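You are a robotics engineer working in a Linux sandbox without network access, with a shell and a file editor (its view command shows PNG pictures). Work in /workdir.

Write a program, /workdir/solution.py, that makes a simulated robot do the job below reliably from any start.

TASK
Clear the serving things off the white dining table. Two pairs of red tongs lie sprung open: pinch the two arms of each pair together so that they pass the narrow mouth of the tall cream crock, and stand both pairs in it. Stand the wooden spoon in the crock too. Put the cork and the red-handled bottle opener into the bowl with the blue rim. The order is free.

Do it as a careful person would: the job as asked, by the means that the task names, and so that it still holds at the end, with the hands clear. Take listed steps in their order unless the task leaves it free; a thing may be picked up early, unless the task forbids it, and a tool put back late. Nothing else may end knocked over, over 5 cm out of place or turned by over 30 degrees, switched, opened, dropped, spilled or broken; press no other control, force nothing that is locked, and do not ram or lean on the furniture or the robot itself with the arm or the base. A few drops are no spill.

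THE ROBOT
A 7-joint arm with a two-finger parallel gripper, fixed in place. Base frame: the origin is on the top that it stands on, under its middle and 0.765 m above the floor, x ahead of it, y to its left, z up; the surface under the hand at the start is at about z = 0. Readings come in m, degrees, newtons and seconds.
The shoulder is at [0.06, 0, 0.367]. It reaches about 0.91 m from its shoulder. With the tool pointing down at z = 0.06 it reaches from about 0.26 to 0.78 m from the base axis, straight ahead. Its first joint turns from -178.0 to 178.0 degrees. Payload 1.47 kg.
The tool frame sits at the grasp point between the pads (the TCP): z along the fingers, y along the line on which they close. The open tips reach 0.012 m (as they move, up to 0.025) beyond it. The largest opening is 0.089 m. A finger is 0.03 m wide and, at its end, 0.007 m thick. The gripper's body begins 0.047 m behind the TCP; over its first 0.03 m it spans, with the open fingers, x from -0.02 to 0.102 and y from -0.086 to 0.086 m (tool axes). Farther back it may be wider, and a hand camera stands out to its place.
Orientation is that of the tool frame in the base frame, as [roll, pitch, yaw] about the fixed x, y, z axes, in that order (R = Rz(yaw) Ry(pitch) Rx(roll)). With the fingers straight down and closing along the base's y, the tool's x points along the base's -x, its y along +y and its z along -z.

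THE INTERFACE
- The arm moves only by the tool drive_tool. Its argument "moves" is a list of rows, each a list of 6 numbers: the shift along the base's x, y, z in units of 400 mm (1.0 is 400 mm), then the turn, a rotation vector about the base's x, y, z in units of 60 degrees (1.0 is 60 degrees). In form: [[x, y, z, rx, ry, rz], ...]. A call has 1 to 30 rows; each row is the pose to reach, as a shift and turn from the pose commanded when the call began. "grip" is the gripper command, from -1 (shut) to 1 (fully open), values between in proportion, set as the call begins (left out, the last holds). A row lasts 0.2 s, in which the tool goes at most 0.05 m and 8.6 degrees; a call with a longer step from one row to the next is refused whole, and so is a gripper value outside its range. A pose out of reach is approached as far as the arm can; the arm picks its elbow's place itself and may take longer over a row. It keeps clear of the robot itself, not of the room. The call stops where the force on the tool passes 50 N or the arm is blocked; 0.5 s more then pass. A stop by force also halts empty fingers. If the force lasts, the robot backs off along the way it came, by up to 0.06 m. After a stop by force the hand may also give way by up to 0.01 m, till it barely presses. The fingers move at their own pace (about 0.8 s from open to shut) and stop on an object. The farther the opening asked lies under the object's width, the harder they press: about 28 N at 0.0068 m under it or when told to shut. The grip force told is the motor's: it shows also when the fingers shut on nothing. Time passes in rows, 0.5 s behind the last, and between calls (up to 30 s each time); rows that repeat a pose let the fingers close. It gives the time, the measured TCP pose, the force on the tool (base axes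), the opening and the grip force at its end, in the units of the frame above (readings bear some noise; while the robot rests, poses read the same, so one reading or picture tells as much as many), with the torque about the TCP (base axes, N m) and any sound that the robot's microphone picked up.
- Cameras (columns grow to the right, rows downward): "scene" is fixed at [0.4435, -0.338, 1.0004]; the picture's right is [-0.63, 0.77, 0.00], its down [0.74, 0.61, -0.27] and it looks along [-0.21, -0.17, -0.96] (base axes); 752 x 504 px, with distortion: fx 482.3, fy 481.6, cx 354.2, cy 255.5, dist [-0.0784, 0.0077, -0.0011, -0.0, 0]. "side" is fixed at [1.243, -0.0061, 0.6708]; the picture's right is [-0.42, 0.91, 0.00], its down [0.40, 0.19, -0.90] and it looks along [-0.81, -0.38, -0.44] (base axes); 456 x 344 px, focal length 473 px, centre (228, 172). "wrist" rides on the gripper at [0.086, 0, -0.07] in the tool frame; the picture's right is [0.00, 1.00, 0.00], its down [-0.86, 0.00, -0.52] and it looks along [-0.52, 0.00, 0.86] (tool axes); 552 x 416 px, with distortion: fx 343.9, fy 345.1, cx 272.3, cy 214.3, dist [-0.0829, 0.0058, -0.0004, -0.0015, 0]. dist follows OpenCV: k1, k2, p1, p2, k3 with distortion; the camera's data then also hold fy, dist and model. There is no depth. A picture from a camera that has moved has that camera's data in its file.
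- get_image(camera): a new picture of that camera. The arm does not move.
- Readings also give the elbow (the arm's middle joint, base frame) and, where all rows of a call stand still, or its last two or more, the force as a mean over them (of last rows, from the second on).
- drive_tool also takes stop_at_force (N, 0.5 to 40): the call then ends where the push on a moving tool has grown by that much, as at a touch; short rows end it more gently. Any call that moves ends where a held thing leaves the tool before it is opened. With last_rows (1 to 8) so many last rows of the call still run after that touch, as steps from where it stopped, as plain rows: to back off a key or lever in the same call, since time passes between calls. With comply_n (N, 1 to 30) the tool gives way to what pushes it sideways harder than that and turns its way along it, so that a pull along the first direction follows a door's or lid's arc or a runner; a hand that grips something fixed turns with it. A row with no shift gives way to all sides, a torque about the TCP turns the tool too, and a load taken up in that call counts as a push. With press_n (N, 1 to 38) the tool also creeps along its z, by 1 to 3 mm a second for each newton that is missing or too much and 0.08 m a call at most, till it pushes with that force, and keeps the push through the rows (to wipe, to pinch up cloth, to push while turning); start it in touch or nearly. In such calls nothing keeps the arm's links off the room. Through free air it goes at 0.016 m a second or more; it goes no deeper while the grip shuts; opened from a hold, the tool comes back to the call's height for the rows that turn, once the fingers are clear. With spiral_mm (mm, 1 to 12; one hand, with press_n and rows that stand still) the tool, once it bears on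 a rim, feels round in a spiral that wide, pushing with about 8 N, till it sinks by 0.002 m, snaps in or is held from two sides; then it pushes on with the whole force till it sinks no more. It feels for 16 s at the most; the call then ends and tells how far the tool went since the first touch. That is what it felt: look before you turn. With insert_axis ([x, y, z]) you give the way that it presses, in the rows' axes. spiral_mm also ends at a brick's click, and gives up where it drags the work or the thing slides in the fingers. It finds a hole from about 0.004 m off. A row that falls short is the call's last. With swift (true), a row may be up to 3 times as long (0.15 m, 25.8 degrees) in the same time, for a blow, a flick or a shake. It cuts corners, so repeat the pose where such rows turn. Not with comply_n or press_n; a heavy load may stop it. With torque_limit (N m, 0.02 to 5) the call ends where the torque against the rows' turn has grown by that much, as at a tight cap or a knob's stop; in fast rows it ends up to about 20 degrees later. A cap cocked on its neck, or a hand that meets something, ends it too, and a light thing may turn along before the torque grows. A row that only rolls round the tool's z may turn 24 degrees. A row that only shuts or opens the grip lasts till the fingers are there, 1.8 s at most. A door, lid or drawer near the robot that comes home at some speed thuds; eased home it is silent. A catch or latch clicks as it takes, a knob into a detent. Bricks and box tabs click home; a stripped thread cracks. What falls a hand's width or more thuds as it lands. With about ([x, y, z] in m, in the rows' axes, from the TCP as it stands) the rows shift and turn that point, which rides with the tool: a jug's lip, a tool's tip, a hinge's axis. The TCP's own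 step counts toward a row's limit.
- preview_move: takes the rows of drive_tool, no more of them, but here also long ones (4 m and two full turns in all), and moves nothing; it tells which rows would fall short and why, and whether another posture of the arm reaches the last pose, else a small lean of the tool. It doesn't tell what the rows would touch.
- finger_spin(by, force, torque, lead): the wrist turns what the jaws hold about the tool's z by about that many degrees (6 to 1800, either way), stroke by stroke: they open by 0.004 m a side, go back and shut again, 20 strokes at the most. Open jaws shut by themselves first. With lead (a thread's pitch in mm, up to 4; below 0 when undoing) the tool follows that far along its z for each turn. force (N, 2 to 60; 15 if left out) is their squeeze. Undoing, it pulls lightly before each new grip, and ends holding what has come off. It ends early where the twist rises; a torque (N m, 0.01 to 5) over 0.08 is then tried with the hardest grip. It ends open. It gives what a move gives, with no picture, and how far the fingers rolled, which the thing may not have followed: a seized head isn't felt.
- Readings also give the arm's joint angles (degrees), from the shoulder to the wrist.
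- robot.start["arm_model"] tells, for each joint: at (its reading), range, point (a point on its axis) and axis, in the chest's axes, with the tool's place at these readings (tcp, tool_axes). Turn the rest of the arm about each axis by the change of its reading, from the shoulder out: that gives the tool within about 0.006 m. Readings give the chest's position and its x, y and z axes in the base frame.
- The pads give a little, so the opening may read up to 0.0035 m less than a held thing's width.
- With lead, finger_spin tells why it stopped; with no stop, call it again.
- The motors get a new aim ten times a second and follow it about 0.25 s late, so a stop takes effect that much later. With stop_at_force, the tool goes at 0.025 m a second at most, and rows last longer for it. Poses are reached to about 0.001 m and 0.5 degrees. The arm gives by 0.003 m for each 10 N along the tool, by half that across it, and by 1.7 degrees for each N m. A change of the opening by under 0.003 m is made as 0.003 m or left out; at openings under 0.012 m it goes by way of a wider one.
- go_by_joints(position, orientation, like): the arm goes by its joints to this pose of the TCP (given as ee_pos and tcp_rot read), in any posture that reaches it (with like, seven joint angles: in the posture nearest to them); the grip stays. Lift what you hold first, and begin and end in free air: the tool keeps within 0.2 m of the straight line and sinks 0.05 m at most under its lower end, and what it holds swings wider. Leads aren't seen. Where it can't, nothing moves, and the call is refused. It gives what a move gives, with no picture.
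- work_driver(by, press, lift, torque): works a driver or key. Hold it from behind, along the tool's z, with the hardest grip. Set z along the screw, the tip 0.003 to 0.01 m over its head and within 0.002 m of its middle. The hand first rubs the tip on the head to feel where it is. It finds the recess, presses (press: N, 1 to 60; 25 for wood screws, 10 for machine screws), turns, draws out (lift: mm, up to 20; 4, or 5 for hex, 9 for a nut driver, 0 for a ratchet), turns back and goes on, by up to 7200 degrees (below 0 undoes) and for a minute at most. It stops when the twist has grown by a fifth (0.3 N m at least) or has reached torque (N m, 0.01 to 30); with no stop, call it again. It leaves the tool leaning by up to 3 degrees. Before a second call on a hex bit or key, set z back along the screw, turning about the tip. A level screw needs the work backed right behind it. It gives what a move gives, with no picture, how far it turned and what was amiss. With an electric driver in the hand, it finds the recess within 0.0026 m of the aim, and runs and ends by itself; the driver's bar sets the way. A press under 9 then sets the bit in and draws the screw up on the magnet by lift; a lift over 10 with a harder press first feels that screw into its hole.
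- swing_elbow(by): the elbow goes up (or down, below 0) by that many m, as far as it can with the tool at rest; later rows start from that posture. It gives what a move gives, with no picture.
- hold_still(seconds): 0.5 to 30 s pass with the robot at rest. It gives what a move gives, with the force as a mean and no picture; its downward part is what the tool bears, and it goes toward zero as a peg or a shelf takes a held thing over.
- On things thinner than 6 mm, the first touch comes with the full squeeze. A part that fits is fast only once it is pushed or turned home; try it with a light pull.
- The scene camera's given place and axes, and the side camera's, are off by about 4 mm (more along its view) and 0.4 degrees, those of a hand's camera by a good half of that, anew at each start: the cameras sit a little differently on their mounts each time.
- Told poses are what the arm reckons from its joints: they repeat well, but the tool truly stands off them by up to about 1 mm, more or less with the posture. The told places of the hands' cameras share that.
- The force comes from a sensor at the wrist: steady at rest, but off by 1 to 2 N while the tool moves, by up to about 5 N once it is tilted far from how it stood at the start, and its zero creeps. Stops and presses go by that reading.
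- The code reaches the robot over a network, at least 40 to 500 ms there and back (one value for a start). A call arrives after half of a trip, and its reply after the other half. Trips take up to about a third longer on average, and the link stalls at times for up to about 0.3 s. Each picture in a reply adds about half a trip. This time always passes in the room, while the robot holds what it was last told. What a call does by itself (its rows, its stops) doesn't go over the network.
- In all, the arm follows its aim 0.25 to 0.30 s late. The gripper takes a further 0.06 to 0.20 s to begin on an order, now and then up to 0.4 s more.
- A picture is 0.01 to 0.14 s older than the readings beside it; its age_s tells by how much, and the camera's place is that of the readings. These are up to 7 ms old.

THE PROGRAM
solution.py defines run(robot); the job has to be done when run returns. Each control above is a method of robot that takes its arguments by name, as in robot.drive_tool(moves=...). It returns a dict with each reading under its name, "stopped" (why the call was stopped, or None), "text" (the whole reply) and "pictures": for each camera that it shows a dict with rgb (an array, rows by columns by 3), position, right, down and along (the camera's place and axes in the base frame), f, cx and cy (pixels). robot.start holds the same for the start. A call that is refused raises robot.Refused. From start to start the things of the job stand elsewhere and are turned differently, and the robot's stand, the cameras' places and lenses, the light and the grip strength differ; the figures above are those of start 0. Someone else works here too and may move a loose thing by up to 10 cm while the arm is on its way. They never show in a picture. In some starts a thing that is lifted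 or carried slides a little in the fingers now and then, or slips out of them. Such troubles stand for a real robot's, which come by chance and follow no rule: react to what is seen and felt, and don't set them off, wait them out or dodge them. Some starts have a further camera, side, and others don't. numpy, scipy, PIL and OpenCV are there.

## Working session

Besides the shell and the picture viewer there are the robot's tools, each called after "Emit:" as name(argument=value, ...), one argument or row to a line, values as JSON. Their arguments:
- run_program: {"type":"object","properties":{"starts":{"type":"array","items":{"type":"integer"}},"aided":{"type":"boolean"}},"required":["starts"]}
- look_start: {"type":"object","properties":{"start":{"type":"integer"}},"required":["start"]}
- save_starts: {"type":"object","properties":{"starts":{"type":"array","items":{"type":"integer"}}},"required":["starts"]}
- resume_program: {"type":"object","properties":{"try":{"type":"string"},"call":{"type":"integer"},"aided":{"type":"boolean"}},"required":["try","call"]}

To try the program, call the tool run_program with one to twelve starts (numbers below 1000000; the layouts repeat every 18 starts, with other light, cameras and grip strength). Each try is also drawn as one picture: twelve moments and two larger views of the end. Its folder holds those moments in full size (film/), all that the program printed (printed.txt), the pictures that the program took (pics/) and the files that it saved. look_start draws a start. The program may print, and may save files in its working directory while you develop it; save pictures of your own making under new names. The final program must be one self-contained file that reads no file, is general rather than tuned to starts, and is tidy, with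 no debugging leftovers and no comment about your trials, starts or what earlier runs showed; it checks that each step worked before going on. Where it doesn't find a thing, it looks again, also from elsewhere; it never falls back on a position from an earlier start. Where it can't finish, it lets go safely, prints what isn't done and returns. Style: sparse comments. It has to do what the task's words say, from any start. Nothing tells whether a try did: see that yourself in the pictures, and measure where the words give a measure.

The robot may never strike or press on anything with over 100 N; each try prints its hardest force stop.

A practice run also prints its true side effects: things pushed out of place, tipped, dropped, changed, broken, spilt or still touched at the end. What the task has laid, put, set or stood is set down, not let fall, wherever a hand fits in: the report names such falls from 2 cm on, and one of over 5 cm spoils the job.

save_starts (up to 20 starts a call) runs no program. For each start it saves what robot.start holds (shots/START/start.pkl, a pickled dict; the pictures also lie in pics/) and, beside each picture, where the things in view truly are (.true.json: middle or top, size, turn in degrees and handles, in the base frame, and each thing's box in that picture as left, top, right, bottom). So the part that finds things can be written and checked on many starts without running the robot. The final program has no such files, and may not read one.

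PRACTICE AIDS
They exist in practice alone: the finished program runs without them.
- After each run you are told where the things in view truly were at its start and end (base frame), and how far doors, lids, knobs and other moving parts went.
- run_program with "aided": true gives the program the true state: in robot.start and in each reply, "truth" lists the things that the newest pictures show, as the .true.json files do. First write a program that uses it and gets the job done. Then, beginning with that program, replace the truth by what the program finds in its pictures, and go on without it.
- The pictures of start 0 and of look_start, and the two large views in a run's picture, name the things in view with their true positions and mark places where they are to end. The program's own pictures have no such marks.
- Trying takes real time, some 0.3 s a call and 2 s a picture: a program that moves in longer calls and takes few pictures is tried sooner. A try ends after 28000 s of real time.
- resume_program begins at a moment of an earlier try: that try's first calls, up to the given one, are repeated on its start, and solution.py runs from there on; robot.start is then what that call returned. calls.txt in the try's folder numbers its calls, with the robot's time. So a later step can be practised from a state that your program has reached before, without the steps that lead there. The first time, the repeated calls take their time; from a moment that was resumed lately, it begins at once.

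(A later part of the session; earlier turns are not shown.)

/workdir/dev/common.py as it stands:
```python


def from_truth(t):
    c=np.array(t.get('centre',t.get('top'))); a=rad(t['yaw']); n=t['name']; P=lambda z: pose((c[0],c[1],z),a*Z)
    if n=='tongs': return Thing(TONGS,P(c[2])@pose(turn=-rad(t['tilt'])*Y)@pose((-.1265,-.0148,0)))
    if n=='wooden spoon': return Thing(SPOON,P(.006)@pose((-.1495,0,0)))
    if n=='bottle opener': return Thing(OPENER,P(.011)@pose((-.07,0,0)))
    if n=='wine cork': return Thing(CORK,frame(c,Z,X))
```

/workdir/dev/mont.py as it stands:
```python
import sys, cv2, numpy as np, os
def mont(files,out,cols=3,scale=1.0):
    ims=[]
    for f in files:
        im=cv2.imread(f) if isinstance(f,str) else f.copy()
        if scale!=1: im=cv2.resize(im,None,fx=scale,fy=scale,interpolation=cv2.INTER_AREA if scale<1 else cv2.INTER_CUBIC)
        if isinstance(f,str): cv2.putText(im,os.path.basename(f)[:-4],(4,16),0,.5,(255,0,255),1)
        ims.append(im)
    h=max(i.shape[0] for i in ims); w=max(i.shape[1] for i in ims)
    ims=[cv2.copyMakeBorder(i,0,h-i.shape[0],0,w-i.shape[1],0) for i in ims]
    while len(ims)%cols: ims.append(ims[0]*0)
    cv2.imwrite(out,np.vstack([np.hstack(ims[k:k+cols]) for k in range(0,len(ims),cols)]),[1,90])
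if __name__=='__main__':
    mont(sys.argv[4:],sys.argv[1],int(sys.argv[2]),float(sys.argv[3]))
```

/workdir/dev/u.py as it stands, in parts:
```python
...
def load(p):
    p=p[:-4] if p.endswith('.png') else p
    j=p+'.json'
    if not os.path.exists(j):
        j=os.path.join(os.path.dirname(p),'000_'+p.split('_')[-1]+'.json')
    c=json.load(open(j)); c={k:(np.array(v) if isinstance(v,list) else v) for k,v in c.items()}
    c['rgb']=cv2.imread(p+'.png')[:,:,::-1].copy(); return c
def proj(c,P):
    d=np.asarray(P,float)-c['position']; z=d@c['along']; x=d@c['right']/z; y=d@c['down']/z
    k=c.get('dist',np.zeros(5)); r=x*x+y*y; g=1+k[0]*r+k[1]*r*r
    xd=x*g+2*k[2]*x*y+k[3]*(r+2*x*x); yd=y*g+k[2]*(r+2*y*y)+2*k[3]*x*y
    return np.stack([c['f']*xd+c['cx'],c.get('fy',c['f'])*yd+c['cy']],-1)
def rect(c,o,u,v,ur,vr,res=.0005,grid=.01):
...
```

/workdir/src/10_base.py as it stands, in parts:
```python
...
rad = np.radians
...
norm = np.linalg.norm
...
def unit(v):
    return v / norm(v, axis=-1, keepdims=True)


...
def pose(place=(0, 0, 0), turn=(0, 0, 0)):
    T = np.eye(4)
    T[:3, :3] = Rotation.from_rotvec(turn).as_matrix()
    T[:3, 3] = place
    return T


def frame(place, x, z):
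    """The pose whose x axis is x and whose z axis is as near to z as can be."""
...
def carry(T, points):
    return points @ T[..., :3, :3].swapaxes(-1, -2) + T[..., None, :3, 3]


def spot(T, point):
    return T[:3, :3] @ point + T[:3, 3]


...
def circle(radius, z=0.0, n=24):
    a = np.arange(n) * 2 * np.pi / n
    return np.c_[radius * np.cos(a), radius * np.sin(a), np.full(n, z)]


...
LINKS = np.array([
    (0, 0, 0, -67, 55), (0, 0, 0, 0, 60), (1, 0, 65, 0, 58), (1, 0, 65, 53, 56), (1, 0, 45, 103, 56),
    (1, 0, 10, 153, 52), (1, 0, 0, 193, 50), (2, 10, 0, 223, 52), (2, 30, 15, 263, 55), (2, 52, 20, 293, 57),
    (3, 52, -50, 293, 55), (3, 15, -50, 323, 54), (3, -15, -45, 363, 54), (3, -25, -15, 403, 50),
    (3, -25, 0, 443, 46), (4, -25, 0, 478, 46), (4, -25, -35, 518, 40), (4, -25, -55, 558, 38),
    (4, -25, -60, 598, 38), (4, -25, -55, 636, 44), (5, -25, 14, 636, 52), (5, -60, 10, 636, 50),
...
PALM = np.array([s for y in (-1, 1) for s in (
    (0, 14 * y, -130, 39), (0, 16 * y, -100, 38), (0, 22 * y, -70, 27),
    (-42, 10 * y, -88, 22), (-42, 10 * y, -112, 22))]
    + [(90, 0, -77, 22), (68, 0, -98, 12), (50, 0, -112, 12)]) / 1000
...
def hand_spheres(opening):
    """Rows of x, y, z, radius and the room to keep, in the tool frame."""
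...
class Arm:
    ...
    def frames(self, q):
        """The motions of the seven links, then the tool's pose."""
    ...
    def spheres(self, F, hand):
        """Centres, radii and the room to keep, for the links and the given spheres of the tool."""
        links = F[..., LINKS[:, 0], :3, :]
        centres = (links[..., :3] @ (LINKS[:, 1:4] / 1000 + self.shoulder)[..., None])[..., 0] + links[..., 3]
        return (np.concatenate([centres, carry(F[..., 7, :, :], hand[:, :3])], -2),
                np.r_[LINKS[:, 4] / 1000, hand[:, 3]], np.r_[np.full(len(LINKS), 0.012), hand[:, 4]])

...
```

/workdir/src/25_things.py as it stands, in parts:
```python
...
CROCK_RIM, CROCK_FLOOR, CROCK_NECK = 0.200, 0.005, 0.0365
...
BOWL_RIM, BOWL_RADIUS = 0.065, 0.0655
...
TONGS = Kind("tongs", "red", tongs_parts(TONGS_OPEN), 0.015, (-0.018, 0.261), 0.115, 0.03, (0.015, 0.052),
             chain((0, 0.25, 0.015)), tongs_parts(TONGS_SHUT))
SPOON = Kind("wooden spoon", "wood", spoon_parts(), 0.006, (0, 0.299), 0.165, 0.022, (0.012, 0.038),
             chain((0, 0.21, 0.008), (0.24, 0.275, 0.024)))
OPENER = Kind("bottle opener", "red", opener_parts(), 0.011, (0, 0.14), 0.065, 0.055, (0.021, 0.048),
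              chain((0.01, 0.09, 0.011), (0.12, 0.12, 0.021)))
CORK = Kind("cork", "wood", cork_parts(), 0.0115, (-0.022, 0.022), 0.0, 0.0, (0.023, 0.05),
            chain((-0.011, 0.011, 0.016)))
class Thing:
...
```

View /workdir/v/a.jpg

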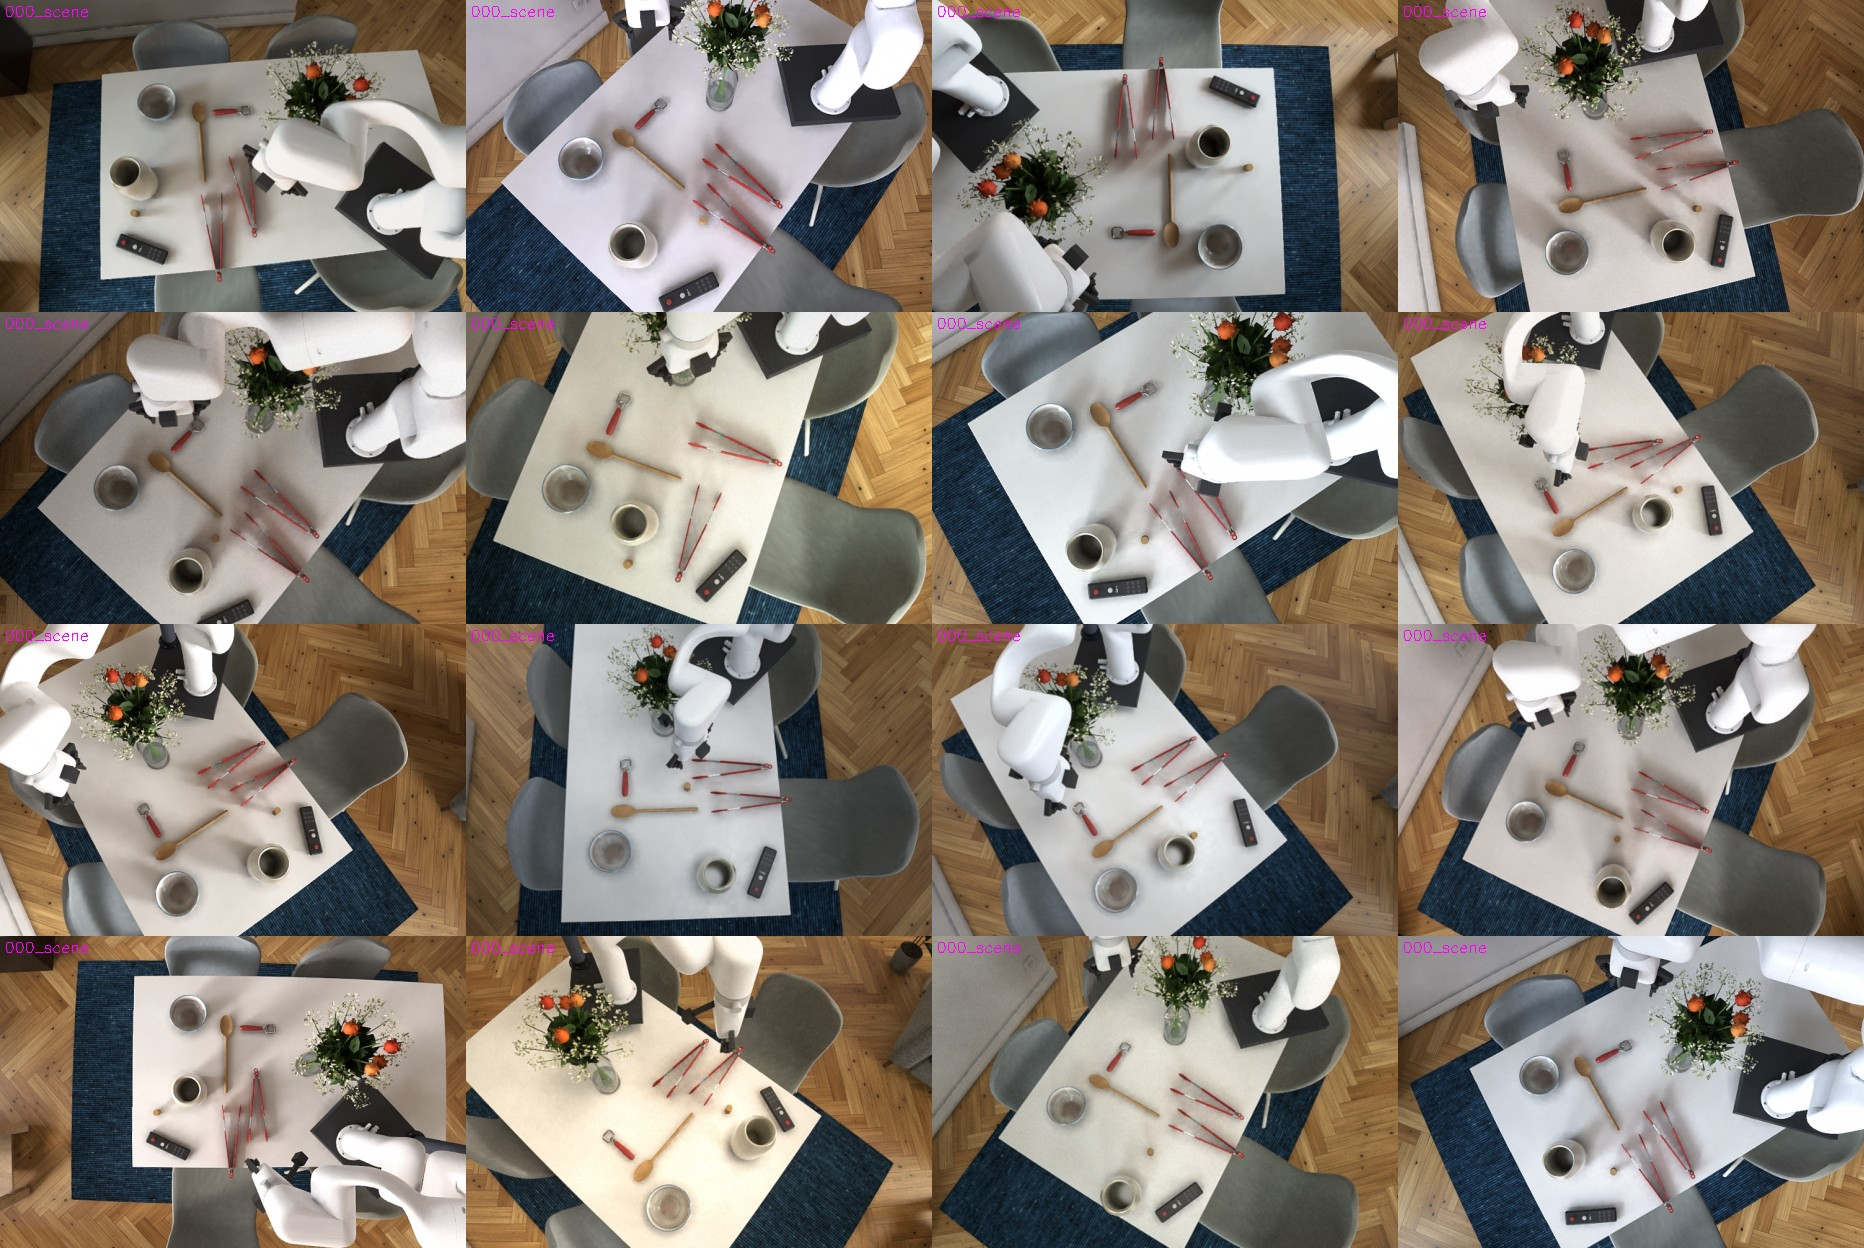

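```bash
cd /workdir && cat > dev/h.py <<'EOF'
"""Dev harness: loads the modules and the saved pictures."""
import sys,glob,json,pickle,os,time
sys.path.insert(0,'/workdir/dev')
from mont import mont
from u import load
for f in sorted(glob.glob('/workdir/src/*.py')): exec(compile(open(f).read(),f,'exec'))
exec(open('/workdir/dev/common.py').read())
np.set_printoptions(precision=4,suppress=True,linewidth=170)
STARTS=[s for s in range(18) if s!=9]
def start(s): return pickle.load(open(f'/workdir/shots/{s}/start.pkl','rb'))
def truth(s):
    out=[]
    for c in ('scene','side','wrist'):
        p=f'/workdir/shots/{s}/pics/000_{c}.true.json'
        if os.path.exists(p):
            j=json.load(open(p)); j=j if isinstance(j,list) else j.get('things',j)
            for t in j:
                key=lambda t:(t['name'],tuple(t.get('centre',t.get('top',[0]))))
                if key(t) not in map(key,out): out.append(t)
    return out
def world(s):
    tr=truth(s); N={t['name']:t for t in tr}
    things=[x for x in map(from_truth,[t for t in tr if 'yaw' in t and 'tilt' in t]) if x]
    crock=np.array(N['crock']['top'][:2] if 'crock' in N else N['utensil crock']['centre'][:2]); bowl=np.array(N['breakfast bowl']['centre'][:2])
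    bq=bowl+(np.array([-.191,.446]) if s!=3 else pose(turn=rad(45)*Z)[:2,:2]@[-.191,.446])
    return things,crock,bowl,bq
EOF
cat > /tmp/c.py <<'EOF'
exec(open('/workdir/dev/h.py').read())
from u import proj
def white(rgb):
    p=rgb[::4,::4].reshape(-1,3).astype(float); l=p.mean(1); sat=np.ptp(p,axis=1)/(l+1)
    k=(sat<.25)&(p.max(1)<253); k&=l>np.percentile(l[k],50); return np.median(p[k],0)
rows={}
for s in STARTS:
    st=start(s); th,cr,bo,bq=world(s); c=st['pictures']['scene']; w=white(c['rgb']); im=c['rgb']/w
    R,G,B=im.transpose(2,0,1); red=(R-G)/(R+G+.05); yel=(G-B)/(G+B+.05); L=im.mean(2)
    out=[f'{s:2d} w={w.round()}']
    for t in th:
        p={'tongs':(.1,.016,0),'wooden spoon':(.256,0,0),'bottle opener':(.04,0,0),'cork':(0,0,0)}[t.kind.name]
        u,v=proj(c,spot(t.at,np.array(p))).round().astype(int); sl=np.s_[max(v-7,0):v+8,max(u-7,0):u+8]
        m=(red if t.kind.colour=='red' else yel)[sl].ravel(); i=np.argsort(-m)[:15]
        out.append('%s %.2f %.2f %.2f'%(t.kind.name[:3],red[sl].ravel()[i].mean(),yel[sl].ravel()[i].mean(),L[sl].ravel()[i].mean()))
    print(' | '.join(out), len(th))
print([t for t in truth(0) if t['name'] in('tied bouquet','glass vase','wine cork','television remote')])
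EOF
python3 /tmp/c.py
```

```text
 0 w=[188. 186. 180.] | cor 0.13 0.21 0.45 | bot 0.45 0.05 0.35 | woo 0.15 0.23 0.33 | ton 0.33 0.02 0.39 | ton 0.38 0.03 0.46 5
 1 w=[203. 199. 209.] | cor 0.10 0.19 0.69 | bot 0.43 0.02 0.37 | woo 0.14 0.20 0.42 | ton 0.43 0.01 0.47 | ton 0.49 0.02 0.53 5
 2 w=[189. 190. 190.] | cor 0.12 0.21 0.43 | bot 0.48 0.04 0.36 | woo 0.17 0.25 0.25 | ton 0.39 0.01 0.27 | ton 0.34 0.01 0.39 5
 3 w=[196. 188. 184.] | cor 0.14 0.23 0.36 | bot 0.44 0.03 0.36 | woo 0.14 0.22 0.41 | ton 0.43 0.04 0.30 | ton 0.41 0.02 0.41 5
 4 w=[202. 207. 214.] | cor 0.13 0.18 0.52 | bot 0.43 0.02 0.37 | woo 0.14 0.20 0.41 | ton 0.39 -0.01 0.33 | ton 0.39 0.00 0.43 5
 5 w=[187. 180. 175.] | cor 0.13 0.23 0.42 | bot 0.47 0.03 0.31 | woo 0.15 0.24 0.34 | ton 0.39 0.03 0.36 | ton 0.40 0.02 0.45 5
 6 w=[214. 209. 192.] | cor 0.12 0.23 0.48 | bot 0.44 0.04 0.39 | woo 0.13 0.21 0.50 | ton 0.33 0.04 0.41 | ton 0.41 0.02 0.59 5
 7 w=[208. 212. 213.] | cor 0.11 0.19 0.52 | bot 0.42 0.02 0.38 | woo 0.14 0.21 0.40 | ton 0.43 0.01 0.31 | ton 0.44 0.01 0.39 5
 8 w=[221. 216. 209.] | cor 0.13 0.21 0.46 | bot 0.42 0.03 0.38 | woo 0.13 0.21 0.48 | ton 0.34 0.02 0.40 | ton 0.42 0.03 0.40 5
10 w=[204. 194. 185.] | cor 0.14 0.21 0.42 | bot 0.43 0.04 0.34 | woo 0.14 0.21 0.41 | ton 0.40 0.04 0.37 | ton 0.43 0.03 0.49 5
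11 w=[192. 195. 197.] | cor 0.11 0.18 0.57 | bot 0.42 0.02 0.42 | woo 0.13 0.19 0.56 | ton 0.35 0.00 0.39 | ton 0.41 0.01 0.38 5
12 w=[211. 212. 213.] | cor 0.11 0.19 0.55 | bot 0.42 0.03 0.40 | woo 0.14 0.20 0.50 | ton 0.30 0.01 0.46 | ton 0.37 0.01 0.43 5
13 w=[188. 190. 179.] | cor 0.11 0.21 0.49 | bot 0.44 0.04 0.38 | woo 0.14 0.22 0.40 | ton 0.44 0.04 0.38 | ton 0.43 0.03 0.53 5
14 w=[195. 189. 185.] | cor 0.13 0.21 0.46 | bot 0.42 0.02 0.39 | woo 0.14 0.22 0.40 | ton 0.33 0.01 0.42 | ton 0.36 0.01 0.48 5
15 w=[213. 201. 194.] | cor 0.12 0.21 0.52 | bot 0.44 0.04 0.36 | woo 0.14 0.21 0.39 | ton 0.32 0.03 0.40 | ton 0.43 0.05 0.33 5
16 w=[240. 225. 201.] | cor 0.13 0.23 0.46 | bot 0.43 0.04 0.44 | woo 0.13 0.22 0.59 | ton 0.33 0.04 0.46 | ton 0.41 0.04 0.42 5
17 w=[206. 203. 191.] | cor 0.11 0.20 0.60 | bot 0.44 0.02 0.42 | woo 0.13 0.20 0.53 | ton 0.35 0.02 0.48 | ton 0.44 0.04 0.43 5
[{'name': 'wine cork', 'centre': [0.552, -0.615, 0.022], 'size': [0.023, 0.023, 0.044], 'yaw': 37.0, 'tilt': 0, 'foot_top_z': [0.0, 0.044], 'box': [209, 337, 226, 351]}, {'name': 'tied bouquet', 'centre': [0.028, -0.368, 0.214], 'size': [0.24, 0.24, 0.42], 'yaw': 135.0, 'tilt': 0, 'foot_top_z': [0.004, 0.424], 'box': [418, 66, 622, 217]}, {'name': 'glass vase', 'centre': [0.028, -0.368, 0.118], 'size': [0.09, 0.088, 0.235], 'yaw': 135.0, 'tilt': 0, 'foot_top_z': [0.0, 0.235]}]
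```

```bash
cd /workdir && cat > /tmp/c2.py <<'EOF'
exec(open('/workdir/dev/h.py').read())
from u import rect
ims=[]
for s in [0,1,2,5,6,11,12,14,16,17]:
    st=start(s); th,cr,bo,bq=world(s); c=st['pictures']['scene']
    ims.append(rect(c,(*cr,.2),X,-Y,(-.09,.09),(-.09,.09),.0005,0)); ims.append(rect(c,(*bo,.065),X,-Y,(-.09,.09),(-.09,.09),.0005,0))
mont(ims,'v/a.jpg',5)
EOF
python3 /tmp/c2.py
```

```text
(no output)
```

View /workdir/v/a.jpg

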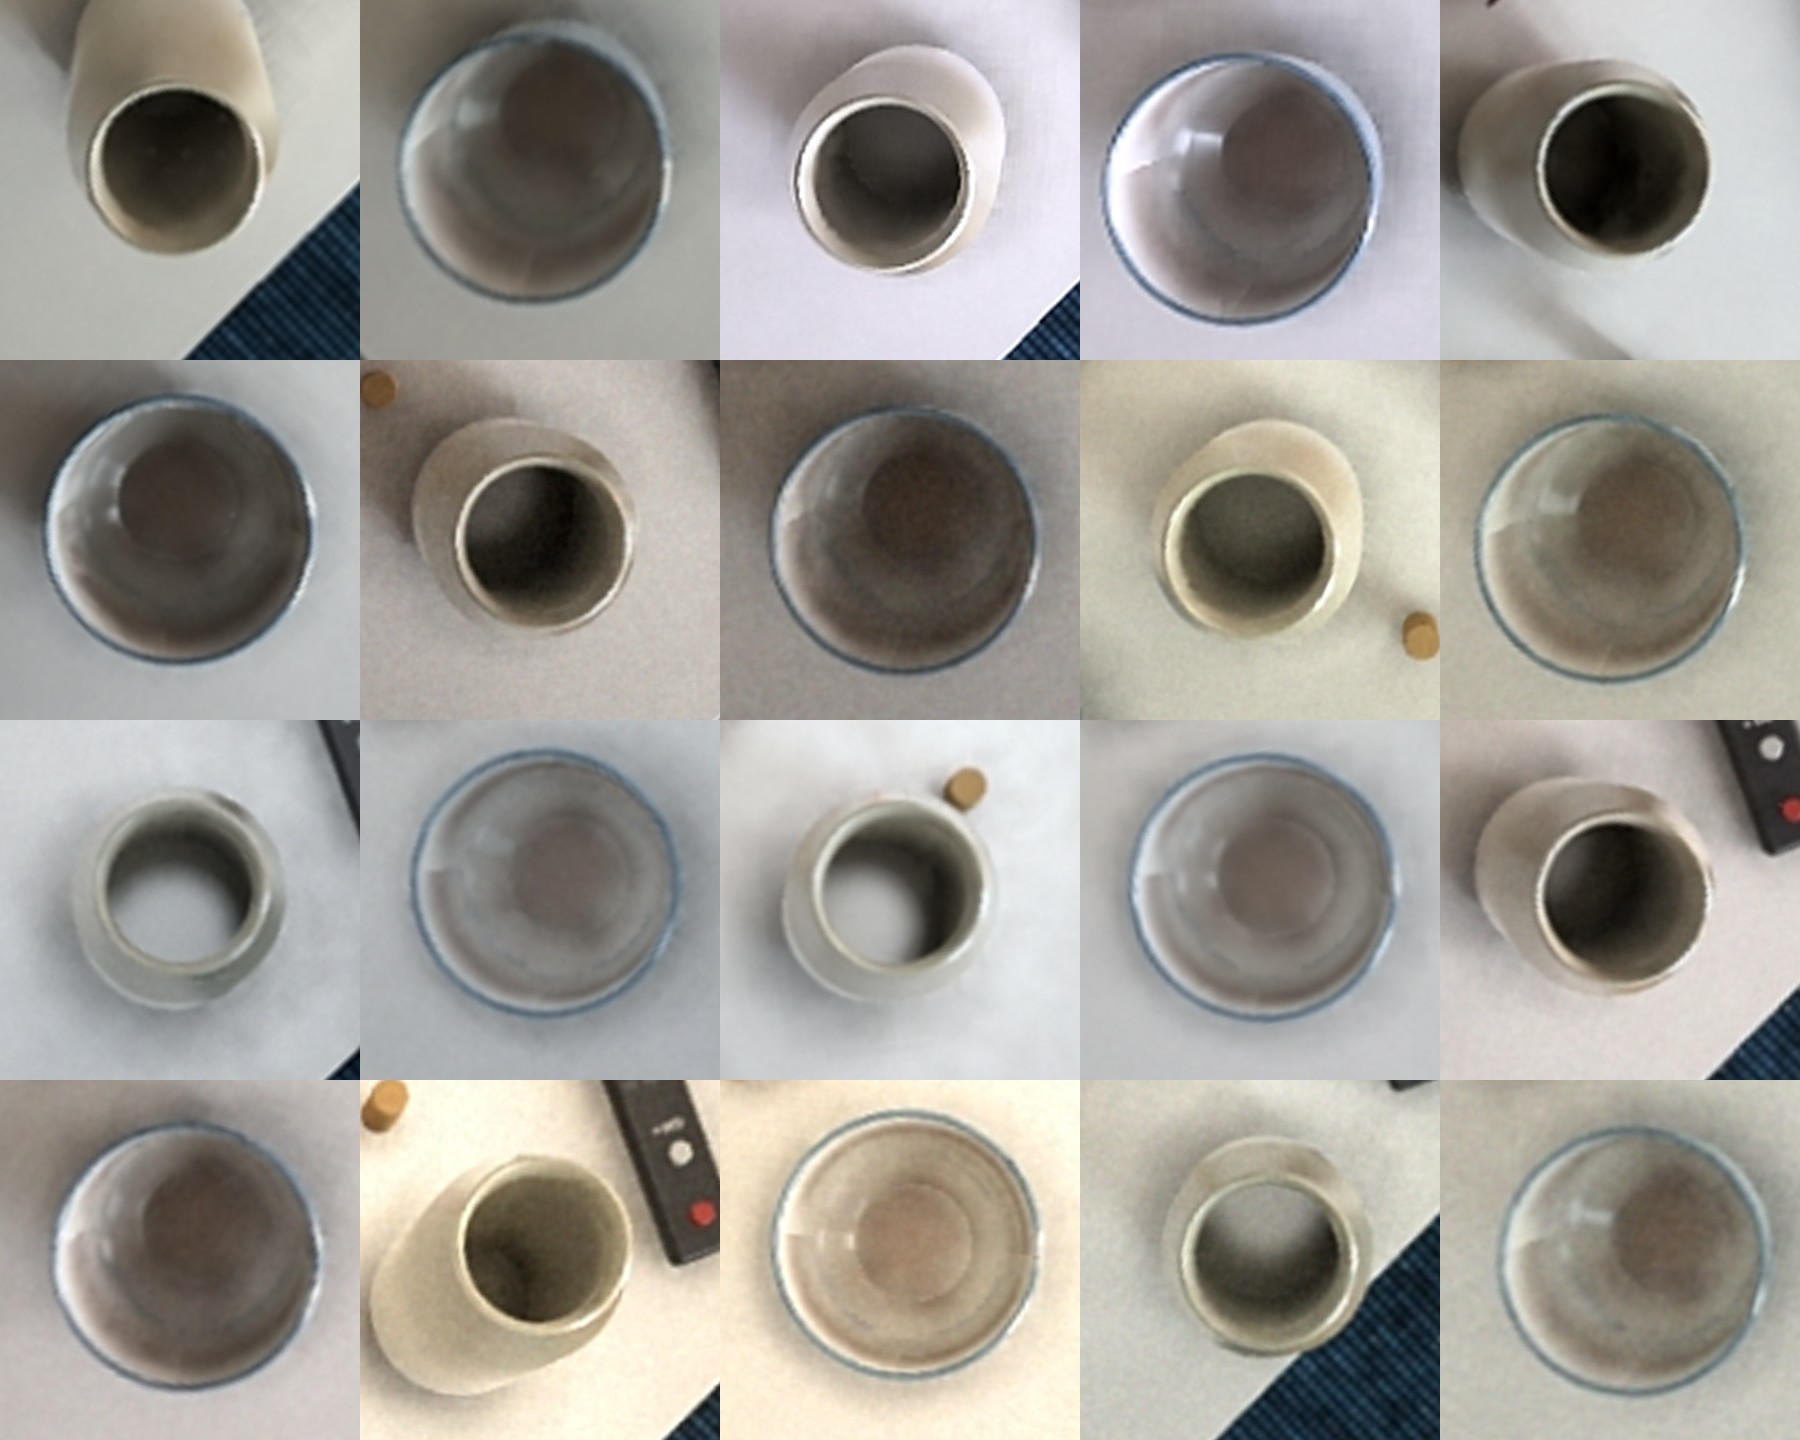

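```bash
cd /workdir && cat > src/30_vision.py <<'EOF'


# ---------------------------------------------------------------- pictures

def ramp(value, low, high):
    return np.clip((value - low) / (high - low), 0, 1).astype(np.float32)


def blur(layer, sigma):
    return cv2.GaussianBlur(layer, (0, 0), sigma)


def disc(radius):
    return cv2.getStructuringElement(cv2.MORPH_ELLIPSE, (2 * int(radius) + 1,) * 2)


def sample(layer, pixels):
    rows = pixels.reshape(-1, pixels.shape[-2], 2)
    return cv2.remap(layer, rows, None, cv2.INTER_LINEAR).reshape(pixels.shape[:-1] + layer.shape[2:])


class View:
    """A picture with its camera, its colours weighed against white, and what the robot leaves visible."""

    def __init__(self, picture, centres, radii, on_hand):
        self.place = np.array(picture["position"])
        self.axes = np.array([picture[name] for name in ("right", "down", "along")])
        self.focal = np.array([picture["f"], picture.get("fy", picture["f"])])
        self.centre = np.array([picture["cx"], picture["cy"]])
        self.lens = picture.get("dist", np.zeros(5))
        rgb = np.asarray(picture["rgb"], np.float32)
        self.shape = rgb.shape[:2]
        pale = rgb[np.ptp(rgb, axis=2) <= max(0.25 * rgb.mean(), np.percentile(np.ptp(rgb, axis=2), 10))]
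        white = np.median(pale[pale.sum(1) >= np.percentile(pale.sum(1), 60)], 0) + 1
        r, g, b = blur(rgb / white, 0.6).transpose(2, 0, 1)
        self.light = (r + g + b) / 3
        warm, yellow = (r - g) / (r + g + 0.05), (g - b) / (g + b + 0.05)
        red = ramp(warm - 0.65 * np.maximum(yellow, 0), 0.05, 0.22)
        self.layers = {"red": red, "wood": ramp(np.minimum(yellow / 0.21, warm / 0.13), 0.35, 0.75) * (1 - red),
                       "leaf": ramp(np.minimum(-warm, yellow), 0.015, 0.05), "blue": (b - r) / (b + r + 0.1),
                       "tint": np.hypot(warm, yellow), "light": self.light, "shade": np.log(self.light + 0.05)}
        hidden = self.balls(centres, radii + (0.004 if on_hand else 0.012)) > 0
        if on_hand:
            hidden &= (self.light < 0.5) & (red + self.layers["wood"] < 0.3)
        self.seen = (~hidden).astype(np.float32)
        self._slopes = {}

    def pixels(self, P):
        x, y, z = np.moveaxis((P - self.place) @ self.axes.T, -1, 0)
        x, y = x / np.maximum(z, 1e-4), y / np.maximum(z, 1e-4)
        r = np.minimum(x * x + y * y, 2.5)
        k1, k2, p1, p2, k3 = self.lens
        gain = 1 + r * (k1 + r * (k2 + r * k3))
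        lens = np.stack([x * (gain + 2 * p1 * y + 2 * p2 * x) + p2 * r,
                         y * (gain + 2 * p1 * y + 2 * p2 * x) + p1 * r], -1)
        return np.where(z[..., None] > 0.005, np.clip(lens * self.focal + self.centre, -9000, 9000), -9000).astype("f")

    def balls(self, centres, radii):
        mask = np.zeros(self.shape, np.uint8)
        for centre, radius in zip(centres, radii):
            if (centre - self.place) @ self.axes[2] > radius + 0.005:
                rim = carry(frame(centre, centre - self.place, self.axes[0]), circle(radius, 0, 14)[:, [2, 0, 1]])
                cv2.fillConvexPoly(mask, cv2.convexHull(np.round(self.pixels(rim)).astype(np.int32)), 1)
        return mask

    def silhouette(self, parts, T):
        mask = np.zeros(self.shape, np.uint8)
        for part in parts:
            corners = self.pixels(carry(T, part))
            if np.abs(corners).max() < 2000:
                cv2.fillConvexPoly(mask, cv2.convexHull(np.round(corners * 8).astype(np.int32)), 1, shift=3)
        return mask

    def outline(self, parts, T):
        """Points of the thing that lie on its outline, and the outward normals there, as long as their share."""
        points, normals = [np.zeros((1, 3))], [np.zeros((1, 2))]
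        for part in parts:
            corners = self.pixels(carry(T, part))
            hull = cv2.convexHull(corners, returnPoints=False).ravel()
            for i, j in zip(hull, np.roll(hull, -1)) if np.abs(corners).max() < 2000 else ():
                along = corners[j] - corners[i]
                count = int(norm(along) / 9) + 1
                points.append(np.linspace(part[i], part[j], 2 * count + 1)[1::2])
                normals.append(np.tile([along[1], -along[0]], (count, 1)) / count)
        points, normals = np.concatenate(points), np.concatenate(normals)
        beside = (self.pixels(carry(T, points)) + 2 * unit(normals + 1e-9)).astype("f")
        free = sample(self.silhouette(parts, T).astype("f"), beside) < 0.5
        free[0] = True
        return points[free], normals[free].astype("f")

    def slope(self, colour, sigma):
        if (colour, sigma) not in self._slopes:
            down, right = np.gradient(blur(self.layers[colour], sigma))
            self._slopes[colour, sigma] = np.dstack([right, down]) * 2.5 * sigma
        return self._slopes[colour, sigma]

    def match(self, colour, parts, T):
        """How well the colour fills the thing's silhouette and no more, and which share of it is visible."""
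        inside = self.silhouette(parts, T)
        band = cv2.dilate(inside, disc(6)) - cv2.dilate(inside, disc(2))
        within, around = (np.sum(self.layers[colour] * self.seen * m) / (np.sum(self.seen * m) + 3)
                          for m in (inside, band))
        points = np.concatenate([np.linspace(part.min(0), part.max(0), 2 + int(np.ptp(part[:, 0]) / 0.01))
                                 for part in parts])
        return within - around, sample(self.seen, self.pixels(carry(T, points))).mean()


class Chart:
    """A square map of a level plane."""

    def __init__(self, middle, reach, cell):
        self.cell = cell
        steps = np.arange(-reach, reach + cell / 2, cell)
        self.xy = np.stack(np.meshgrid(steps, steps), -1) + middle

    def pixels(self, view, height):
        return view.pixels(np.dstack([self.xy, np.full(self.xy.shape[:2], height)]))

    def peaks(self, score, count, apart):
        """The best places, with their rows and columns."""
        score = score.copy()
        for _ in range(count):
            index = np.unravel_index(score.argmax(), score.shape)
            yield self.xy[index], index
            score[norm(self.xy - self.xy[index], axis=-1) < apart] = -9


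# ---------------------------------------------------------------- finding things

def nudges(T, pivot, moves, amounts):
    """T after small moves (rows of shift and turn) about the pivot, one result for each row of amounts."""
    twists = amounts @ moves
    M = np.tile(np.eye(4), (len(amounts), 1, 1))
    M[:, :3, :3] = Rotation.from_rotvec(twists[:, 3:]).as_matrix()
    M[:, :3, 3] = twists[:, :3] + pivot - M[:, :3, :3] @ pivot
    return M @ T


def fit(views, colour, parts, T, pivot, moves, coarse=6.0):
    """The pose near T whose outline lies best on the colour's edges; moves are the likely errors."""
    rng = np.random.default_rng(0)
    moves = np.array(moves)
    mean, spread = np.zeros(len(moves)), np.eye(len(moves))
    for sigma, count in ((coarse, 700), (coarse / 2, 250), (1.2, 160), (1.2, 120)):
        best = nudges(T, pivot, moves, mean[None])[0]
        outlines = [view.outline(parts, best) for view in views]
        for _ in range(4):
            amounts = rng.multivariate_normal(mean, spread, count)
            poses = nudges(T, pivot, moves, amounts)
            score = -0.002 * (amounts ** 2).sum(1)
            for view, (points, normals) in zip(views, outlines):
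                slopes = sample(view.slope(colour, sigma), view.pixels(carry(poses, points)))
                score -= (slopes * normals).sum((1, 2)) / (norm(normals, axis=1).sum() + 1)
            elite = amounts[np.argsort(-score)[:max(count // 12, 14)]]
            mean, spread = elite.mean(0), 1.6 * np.cov(elite.T) + 1e-5 * np.eye(len(moves))
    return nudges(T, pivot, moves, mean[None])[0]


def sliding(shift, turn):
    return [np.r_[shift * X, 0, 0, 0], np.r_[shift * Y, 0, 0, 0], np.r_[0, 0, 0, turn * Z]]


def settle(view, thing, shift, turn, coarse):
    """The thing where it fits best on the table nearby, how well, and how much of it is visible."""
    kind = thing.kind
    at = fit([view], kind.colour, kind.parts[0], thing.at, thing.middle, sliding(shift, turn), coarse)
    return (Thing(kind, at), *view.match(kind.colour, kind.parts[0], at))


def resting(kind):
    """The ways in which the kind lies on the table with its middle over the origin."""
    flat = [pose(turn=a * Z) @ pose((-kind.balance, 0, kind.height)) for a in rad(np.arange(0, 360, 5))]
    return [frame(kind.tip * Z, Z, X)] + flat[:36:6] if kind is CORK else flat


def search(view, kind, chart, allowed, count=1):
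    """The best finds of a kind with their middles where the chart allows, best first, with their quality."""
    layer = blur(sample(view.layers[kind.colour] * view.seen, chart.pixels(view, kind.height)), 0.8)
    half = int((max(kind.tip - kind.balance, kind.balance - kind.back) + 0.03) / chart.cell)
    poses, scores = resting(kind), []
    for T in poses:
        inside = np.zeros((2 * half + 1,) * 2, np.uint8)
        for part in kind.parts[0]:
            corners = np.round((carry(T, part)[:, :2] / chart.cell + half) * 8).astype(np.int32)
            cv2.fillConvexPoly(inside, cv2.convexHull(corners), 1, shift=3)
        band = cv2.dilate(inside, disc(0.024 / chart.cell)) - cv2.dilate(inside, disc(0.01 / chart.cell))
        scores.append(cv2.filter2D(layer, -1, np.float32(inside / inside.sum() - 1.5 * band / band.sum())))
    scores = np.array(scores)
    finds = []
    for xy, index in chart.peaks(np.where(allowed, scores.max(0), -1), count + 3, 0.03):
        own = scores[(slice(None), *index)]
        if own.max() > 0.15 and allowed[index]:
            tried = [0, 1 + own[1:].argmax()] if kind is CORK else [own.argmax()]
            for k in tried:
                turn = rad(15 if kind is CORK else 3)
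                thing, quality, visible = settle(view, Thing(kind, pose((*xy, 0)) @ poses[k]), 0.006, turn, 3.0)
                finds.append((thing, quality * min(visible / 0.6, 1) - 0.06 * (kind is CORK and k > 0)))
    return sorted(finds, key=lambda find: -find[1])


# Layer, height, a radius that is higher in it than a second one, by how much at best, and the cue's weight.
CROCK_CUES = (("shade", CROCK_RIM, 0.0405, 0.033, 0.25, 0.65), ("shade", CROCK_RIM, 0.0415, 0.0455, 0.08, 0.35))
BOWL_CUES = (("blue", BOWL_RIM, BOWL_RADIUS, 0.0595, 0.04, 0.6), ("blue", BOWL_RIM, BOWL_RADIUS, 0.0715, 0.04, 0.4))


def find_ring(view, cues, middle, reach):
    """The middle of a vessel's rim within reach, how well it fits, and how much of the rim is visible."""
    rays = circle(1, 0, 48)[:, :2]
    for cell in (max(reach / 250, 0.0015), 0.0005):
        edge = int(0.075 / cell) + 1
        chart = Chart(middle, reach + edge * cell, cell)
        pixels = chart.pixels(view, cues[0][1])
        size = len(pixels) - 2 * edge

        def on_ring(layer, radius):
            return [layer[edge + j:edge + j + size, edge + i:edge + i + size]
                    for i, j in np.round(rays * radius / cell).astype(int)]

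        seen = sample(view.seen, pixels) > 0.99
        layer = blur(sample(view.layers[cues[0][0]], pixels), 0.6)
        score, visible = np.zeros((2, size, size), np.float32)
        for _, _, high, low, full, weight in cues:
            for a, b, a_seen, b_seen in zip(*(on_ring(m, r) for m in (layer, seen) for r in (high, low))):
                score += weight * np.tanh((a - b) / full) * (a_seen & b_seen)
                visible += weight * (a_seen & b_seen)
        row, column = np.unravel_index((score / np.maximum(visible, 34)).argmax(), score.shape)
        middle, reach = chart.xy[edge + row, edge + column], 0.005
    return middle, score[row, column] / max(visible[row, column], 20), visible[row, column] / len(rays)


def find_bouquet(view, chart):
    """The middle of the leaves and how much of them is visible."""
    pixels = chart.pixels(view, 0.31)
    seen = sample(view.seen, pixels)
    crown = disc(0.09 / chart.cell).astype("f")
    score = cv2.filter2D(seen * (sample(view.layers["leaf"], pixels) - 0.25), -1, crown / crown.sum())
    xy, index = next(chart.peaks(score, 1, 0))
    return xy, seen[norm(chart.xy - xy, axis=-1) < 0.1].mean() * (score[index] > 0.05)


def find_table(view, chart):
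    """The outline of the table's visible part."""
    white = (view.light > 0.72) & (view.layers["tint"] < 0.06)
    white = sample(white * view.seen, chart.pixels(view, 0)) > 0.5
    _, labels, stats, _ = cv2.connectedComponentsWithStats(cv2.erode(white.astype(np.uint8), disc(0.012 / chart.cell)))
    top = cv2.dilate((labels == 1 + stats[1:, cv2.CC_STAT_AREA].argmax()).astype(np.uint8), disc(0.012 / chart.cell))
    return cv2.convexHull(chart.xy[top > 0].astype("f"))[:, 0]


def depth_in(outline, xy):
    """How far points lie inside a convex outline."""
    sides = unit(np.roll(outline, -1, 0) - outline)
    inward = np.c_[-sides[:, 1], sides[:, 0]]
    return (xy @ inward.T - (outline * inward).sum(1)).min(-1)
EOF
cat >> dev/h.py <<'EOF'
def mkview(st,cam,arm=None):
    arm=arm or Arm(st); c,r,_=arm.spheres(arm.frames(rad(st['joint angles'])),hand_spheres(st['grip_width']))
    if cam=='wrist': c,r=c[len(LINKS)+len(PALM):],r[len(LINKS)+len(PALM):]
    else: c=np.r_[c,[(.06,0,z) for z in (.13,.19,.25)]]; r=np.r_[r,[.07]*3]
    return View(st['pictures'][cam],c,r,cam=='wrist')
EOF
cat > /tmp/c.py <<'EOF'
exec(open('/workdir/dev/h.py').read())
chart=Chart(np.array([.2,-.45]),.75,.003); ims=[]
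for s in STARTS:
    t0=time.time(); st=start(s); th,cr,bo,bq=world(s); v=mkview(st,'scene')
    tab=find_table(v,chart); allowed=depth_in(tab,chart.xy)>-.02
    c=find_ring(v,CROCK_CUES,np.array([.2,-.45]),.6); b=find_ring(v,BOWL_CUES,np.array([.2,-.45]),.6); q=find_bouquet(v,chart)
    o=f'{s:2d} crock {norm(c[0]-cr)*1e3:.0f} {c[1]:.2f} bowl {norm(b[0]-bo)*1e3:.0f} {b[1]:.2f} bq {((q[0]-bq)*1e3).round()} {q[1]:.2f}'
    im=st['pictures']['scene']['rgb'][...,::-1].copy(); im[v.seen<.5]//=2
    cv2.polylines(im,[v.pixels(np.c_[tab,0*tab[:,0]]).astype(int)],True,(0,255,0),2)
    im[v.layers['leaf']>.5]=(255,0,255)
    for k in (TONGS,SPOON,OPENER,CORK):
        f=search(v,k,chart,allowed,2 if k is TONGS else 1); o+=' | '+k.name[:3]
        for t,ql in f[:4]:
            e=min(norm(t.middle-x.middle) for x in th if x.kind is k); o+=f' {e*1e3:.0f}:{ql:.2f}'+('L' if k is CORK and t.at[2,0]<.5 else '')
    print(o,round(time.time()-t0,1)); ims.append(im)
mont(ims[:16],'v/a.jpg',4,.6)
EOF
python3 /tmp/c.py
```

```text
 0 crock 7 0.65 bowl 6 0.76 bq [-14.  13.] 0.34 | ton 7:0.83 4:0.79 6:0.78 40:0.36 | woo 6:0.81 7:0.79 8:0.79 179:0.51 | bot 7:0.89 35:0.87 40:0.86 19:0.74 | cor 7:0.62 436:0.53L 556:0.48 432:0.48 3.1
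 1 crock 5 0.75 bowl 12 0.88 bq [-21.   8.] 1.00 | ton 10:0.86 12:0.84 8:0.83 9:0.82 | woo 12:0.78 11:0.77 19:0.76 193:0.49 | bot 13:0.91 39:0.88 17:0.84 49:0.76 | cor 12:0.63 390:0.59 350:0.55 394:0.50L 3.0
 2 crock 6 0.57 bowl 4 0.88 bq [-8.  7.] 0.82 | ton 10:0.79 9:0.70 4:0.65 91:0.32 | woo 6:0.78 4:0.78 5:0.78 179:0.49 | bot 7:0.91 36:0.89 44:0.81 19:0.73 | cor 5:0.65 339:0.52L 339:0.51 303:0.49 3.0
 3 crock 616 0.52 bowl 6 0.83 bq [-9. -0.] 1.00 | ton 13:0.81 8:0.81 15:0.81 10:0.80 | woo 3:0.81 3:0.81 3:0.81 182:0.48 | bot 1:0.91 44:0.88 47:0.86 8:0.81 | cor 8:0.67 435:0.50 435:0.49 428:0.49L 3.0
 4 crock 5 0.65 bowl 3 0.89 bq [-6.  2.] 1.00 | ton 4:0.81 3:0.79 8:0.75 37:0.38 | woo 5:0.72 2:0.70 4:0.70 180:0.48 | bot 3:0.89 44:0.88 51:0.82 7:0.81 | cor 2:0.56 388:0.54L 390:0.52L 390:0.51 3.0
 5 crock 3 0.74 bowl 3 0.91 bq [-6.  2.] 0.58 | ton 4:0.81 7:0.78 6:0.71 84:0.32 | woo 3:0.81 2:0.79 4:0.79 181:0.50 | bot 44:0.89 62:0.68 512:0.36 554:0.35 | cor 1:0.74 310:0.50L 274:0.47L 308:0.46 3.0
 6 crock 6 0.74 bowl 7 0.93 bq [-6.  2.] 0.00 | ton 6:0.77 12:0.73 1:0.71 10:0.67 | woo 6:0.79 7:0.79 10:0.78 189:0.48 | bot 6:0.89 42:0.87 49:0.84 14:0.72 | cor 8:0.63 351:0.52 350:0.52 361:0.51L 3.4
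 7 crock 5 0.61 bowl 6 0.94 bq [-3. 11.] 0.63 | ton 7:0.83 10:0.81 6:0.70 39:0.43 | woo 2:0.78 5:0.77 407:0.53 177:0.48 | bot 5:0.92 41:0.88 9:0.85 47:0.84 | cor 4:0.66 403:0.51L 365:0.51L 398:0.50L 3.3
 8 crock 3 0.51 bowl 3 0.89 bq [4. 4.] 0.00 | ton 1:0.77 6:0.73 3:0.73 6:0.72 | woo 3:0.75 7:0.74 2:0.72 184:0.44 | bot 2:0.87 42:0.85 47:0.82 10:0.80 | cor 1:0.63 431:0.55 1045:0.52L 429:0.52L 3.1
10 crock 10 0.70 bowl 10 0.91 bq [-9.  2.] 1.00 | ton 10:0.85 10:0.83 8:0.82 5:0.80 | woo 12:0.78 11:0.77 5:0.76 191:0.46 | bot 46:0.86 10:0.86 53:0.79 545:0.44 | cor 10:0.63 436:0.57 384:0.53 433:0.52L 3.3
11 crock 622 0.39 bowl 9 0.94 bq [ 0. 14.] 0.50 | ton 8:0.65 7:0.64 11:0.63 11:0.63 | woo 7:0.65 3:0.64 175:0.42 34:0.40 | bot 8:0.83 39:0.80 528:0.46 595:0.44 | cor 249:0.61 201:0.55 6:0.55 241:0.51L 3.3
12 crock 516 0.49 bowl 7 0.92 bq [-12.  11.] 0.34 | ton 8:0.69 10:0.68 8:0.66 11:0.66 | woo 5:0.68 5:0.66 178:0.42 173:0.42 | bot 39:0.83 5:0.83 12:0.78 45:0.77 | cor 331:0.60 332:0.60 288:0.55 324:0.53L 3.3
13 crock 7 0.74 bowl 5 0.93 bq [-3. 14.] 1.00 | ton 8:0.83 7:0.83 8:0.83 12:0.79 | woo 4:0.81 5:0.81 3:0.80 178:0.47 | bot 44:0.89 5:0.89 49:0.85 592:0.49 | cor 5:0.68 326:0.54 763:0.51 280:0.51 3.2
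14 crock 2 0.60 bowl 4 0.88 bq [-3.  2.] 0.96 | ton 3:0.78 4:0.76 7:0.76 10:0.73 | woo 4:0.73 2:0.72 7:0.70 180:0.47 | bot 2:0.87 42:0.84 49:0.81 8:0.79 | cor 2:0.61 290:0.53L 290:0.53L 290:0.52 3.1
15 crock 1 0.61 bowl 1 0.85 bq [-6.  2.] 1.00 | ton 2:0.84 6:0.81 2:0.80 4:0.80 | woo 3:0.75 3:0.74 2:0.74 181:0.47 | bot 40:0.86 2:0.86 580:0.41 509:0.41 | cor 4:0.62 830:0.56L 437:0.55L 432:0.52 3.1
16 crock 7 0.71 bowl 8 0.93 bq [-3. 20.] 1.00 | ton 8:0.75 11:0.73 3:0.69 8:0.67 | woo 7:0.78 4:0.78 175:0.44 627:0.41 | bot 8:0.87 40:0.85 674:0.55 722:0.54 | cor 7:0.64 372:0.58 367:0.50L 747:0.50 3.1
17 crock 6 0.71 bowl 7 0.86 bq [-3.  2.] 1.00 | ton 5:0.74 9:0.71 4:0.70 10:0.63 | woo 6:0.68 8:0.67 6:0.65 177:0.44 | bot 7:0.85 48:0.84 4:0.79 57:0.79 | cor 325:0.61 289:0.59 4:0.56 329:0.54L 3.2
```

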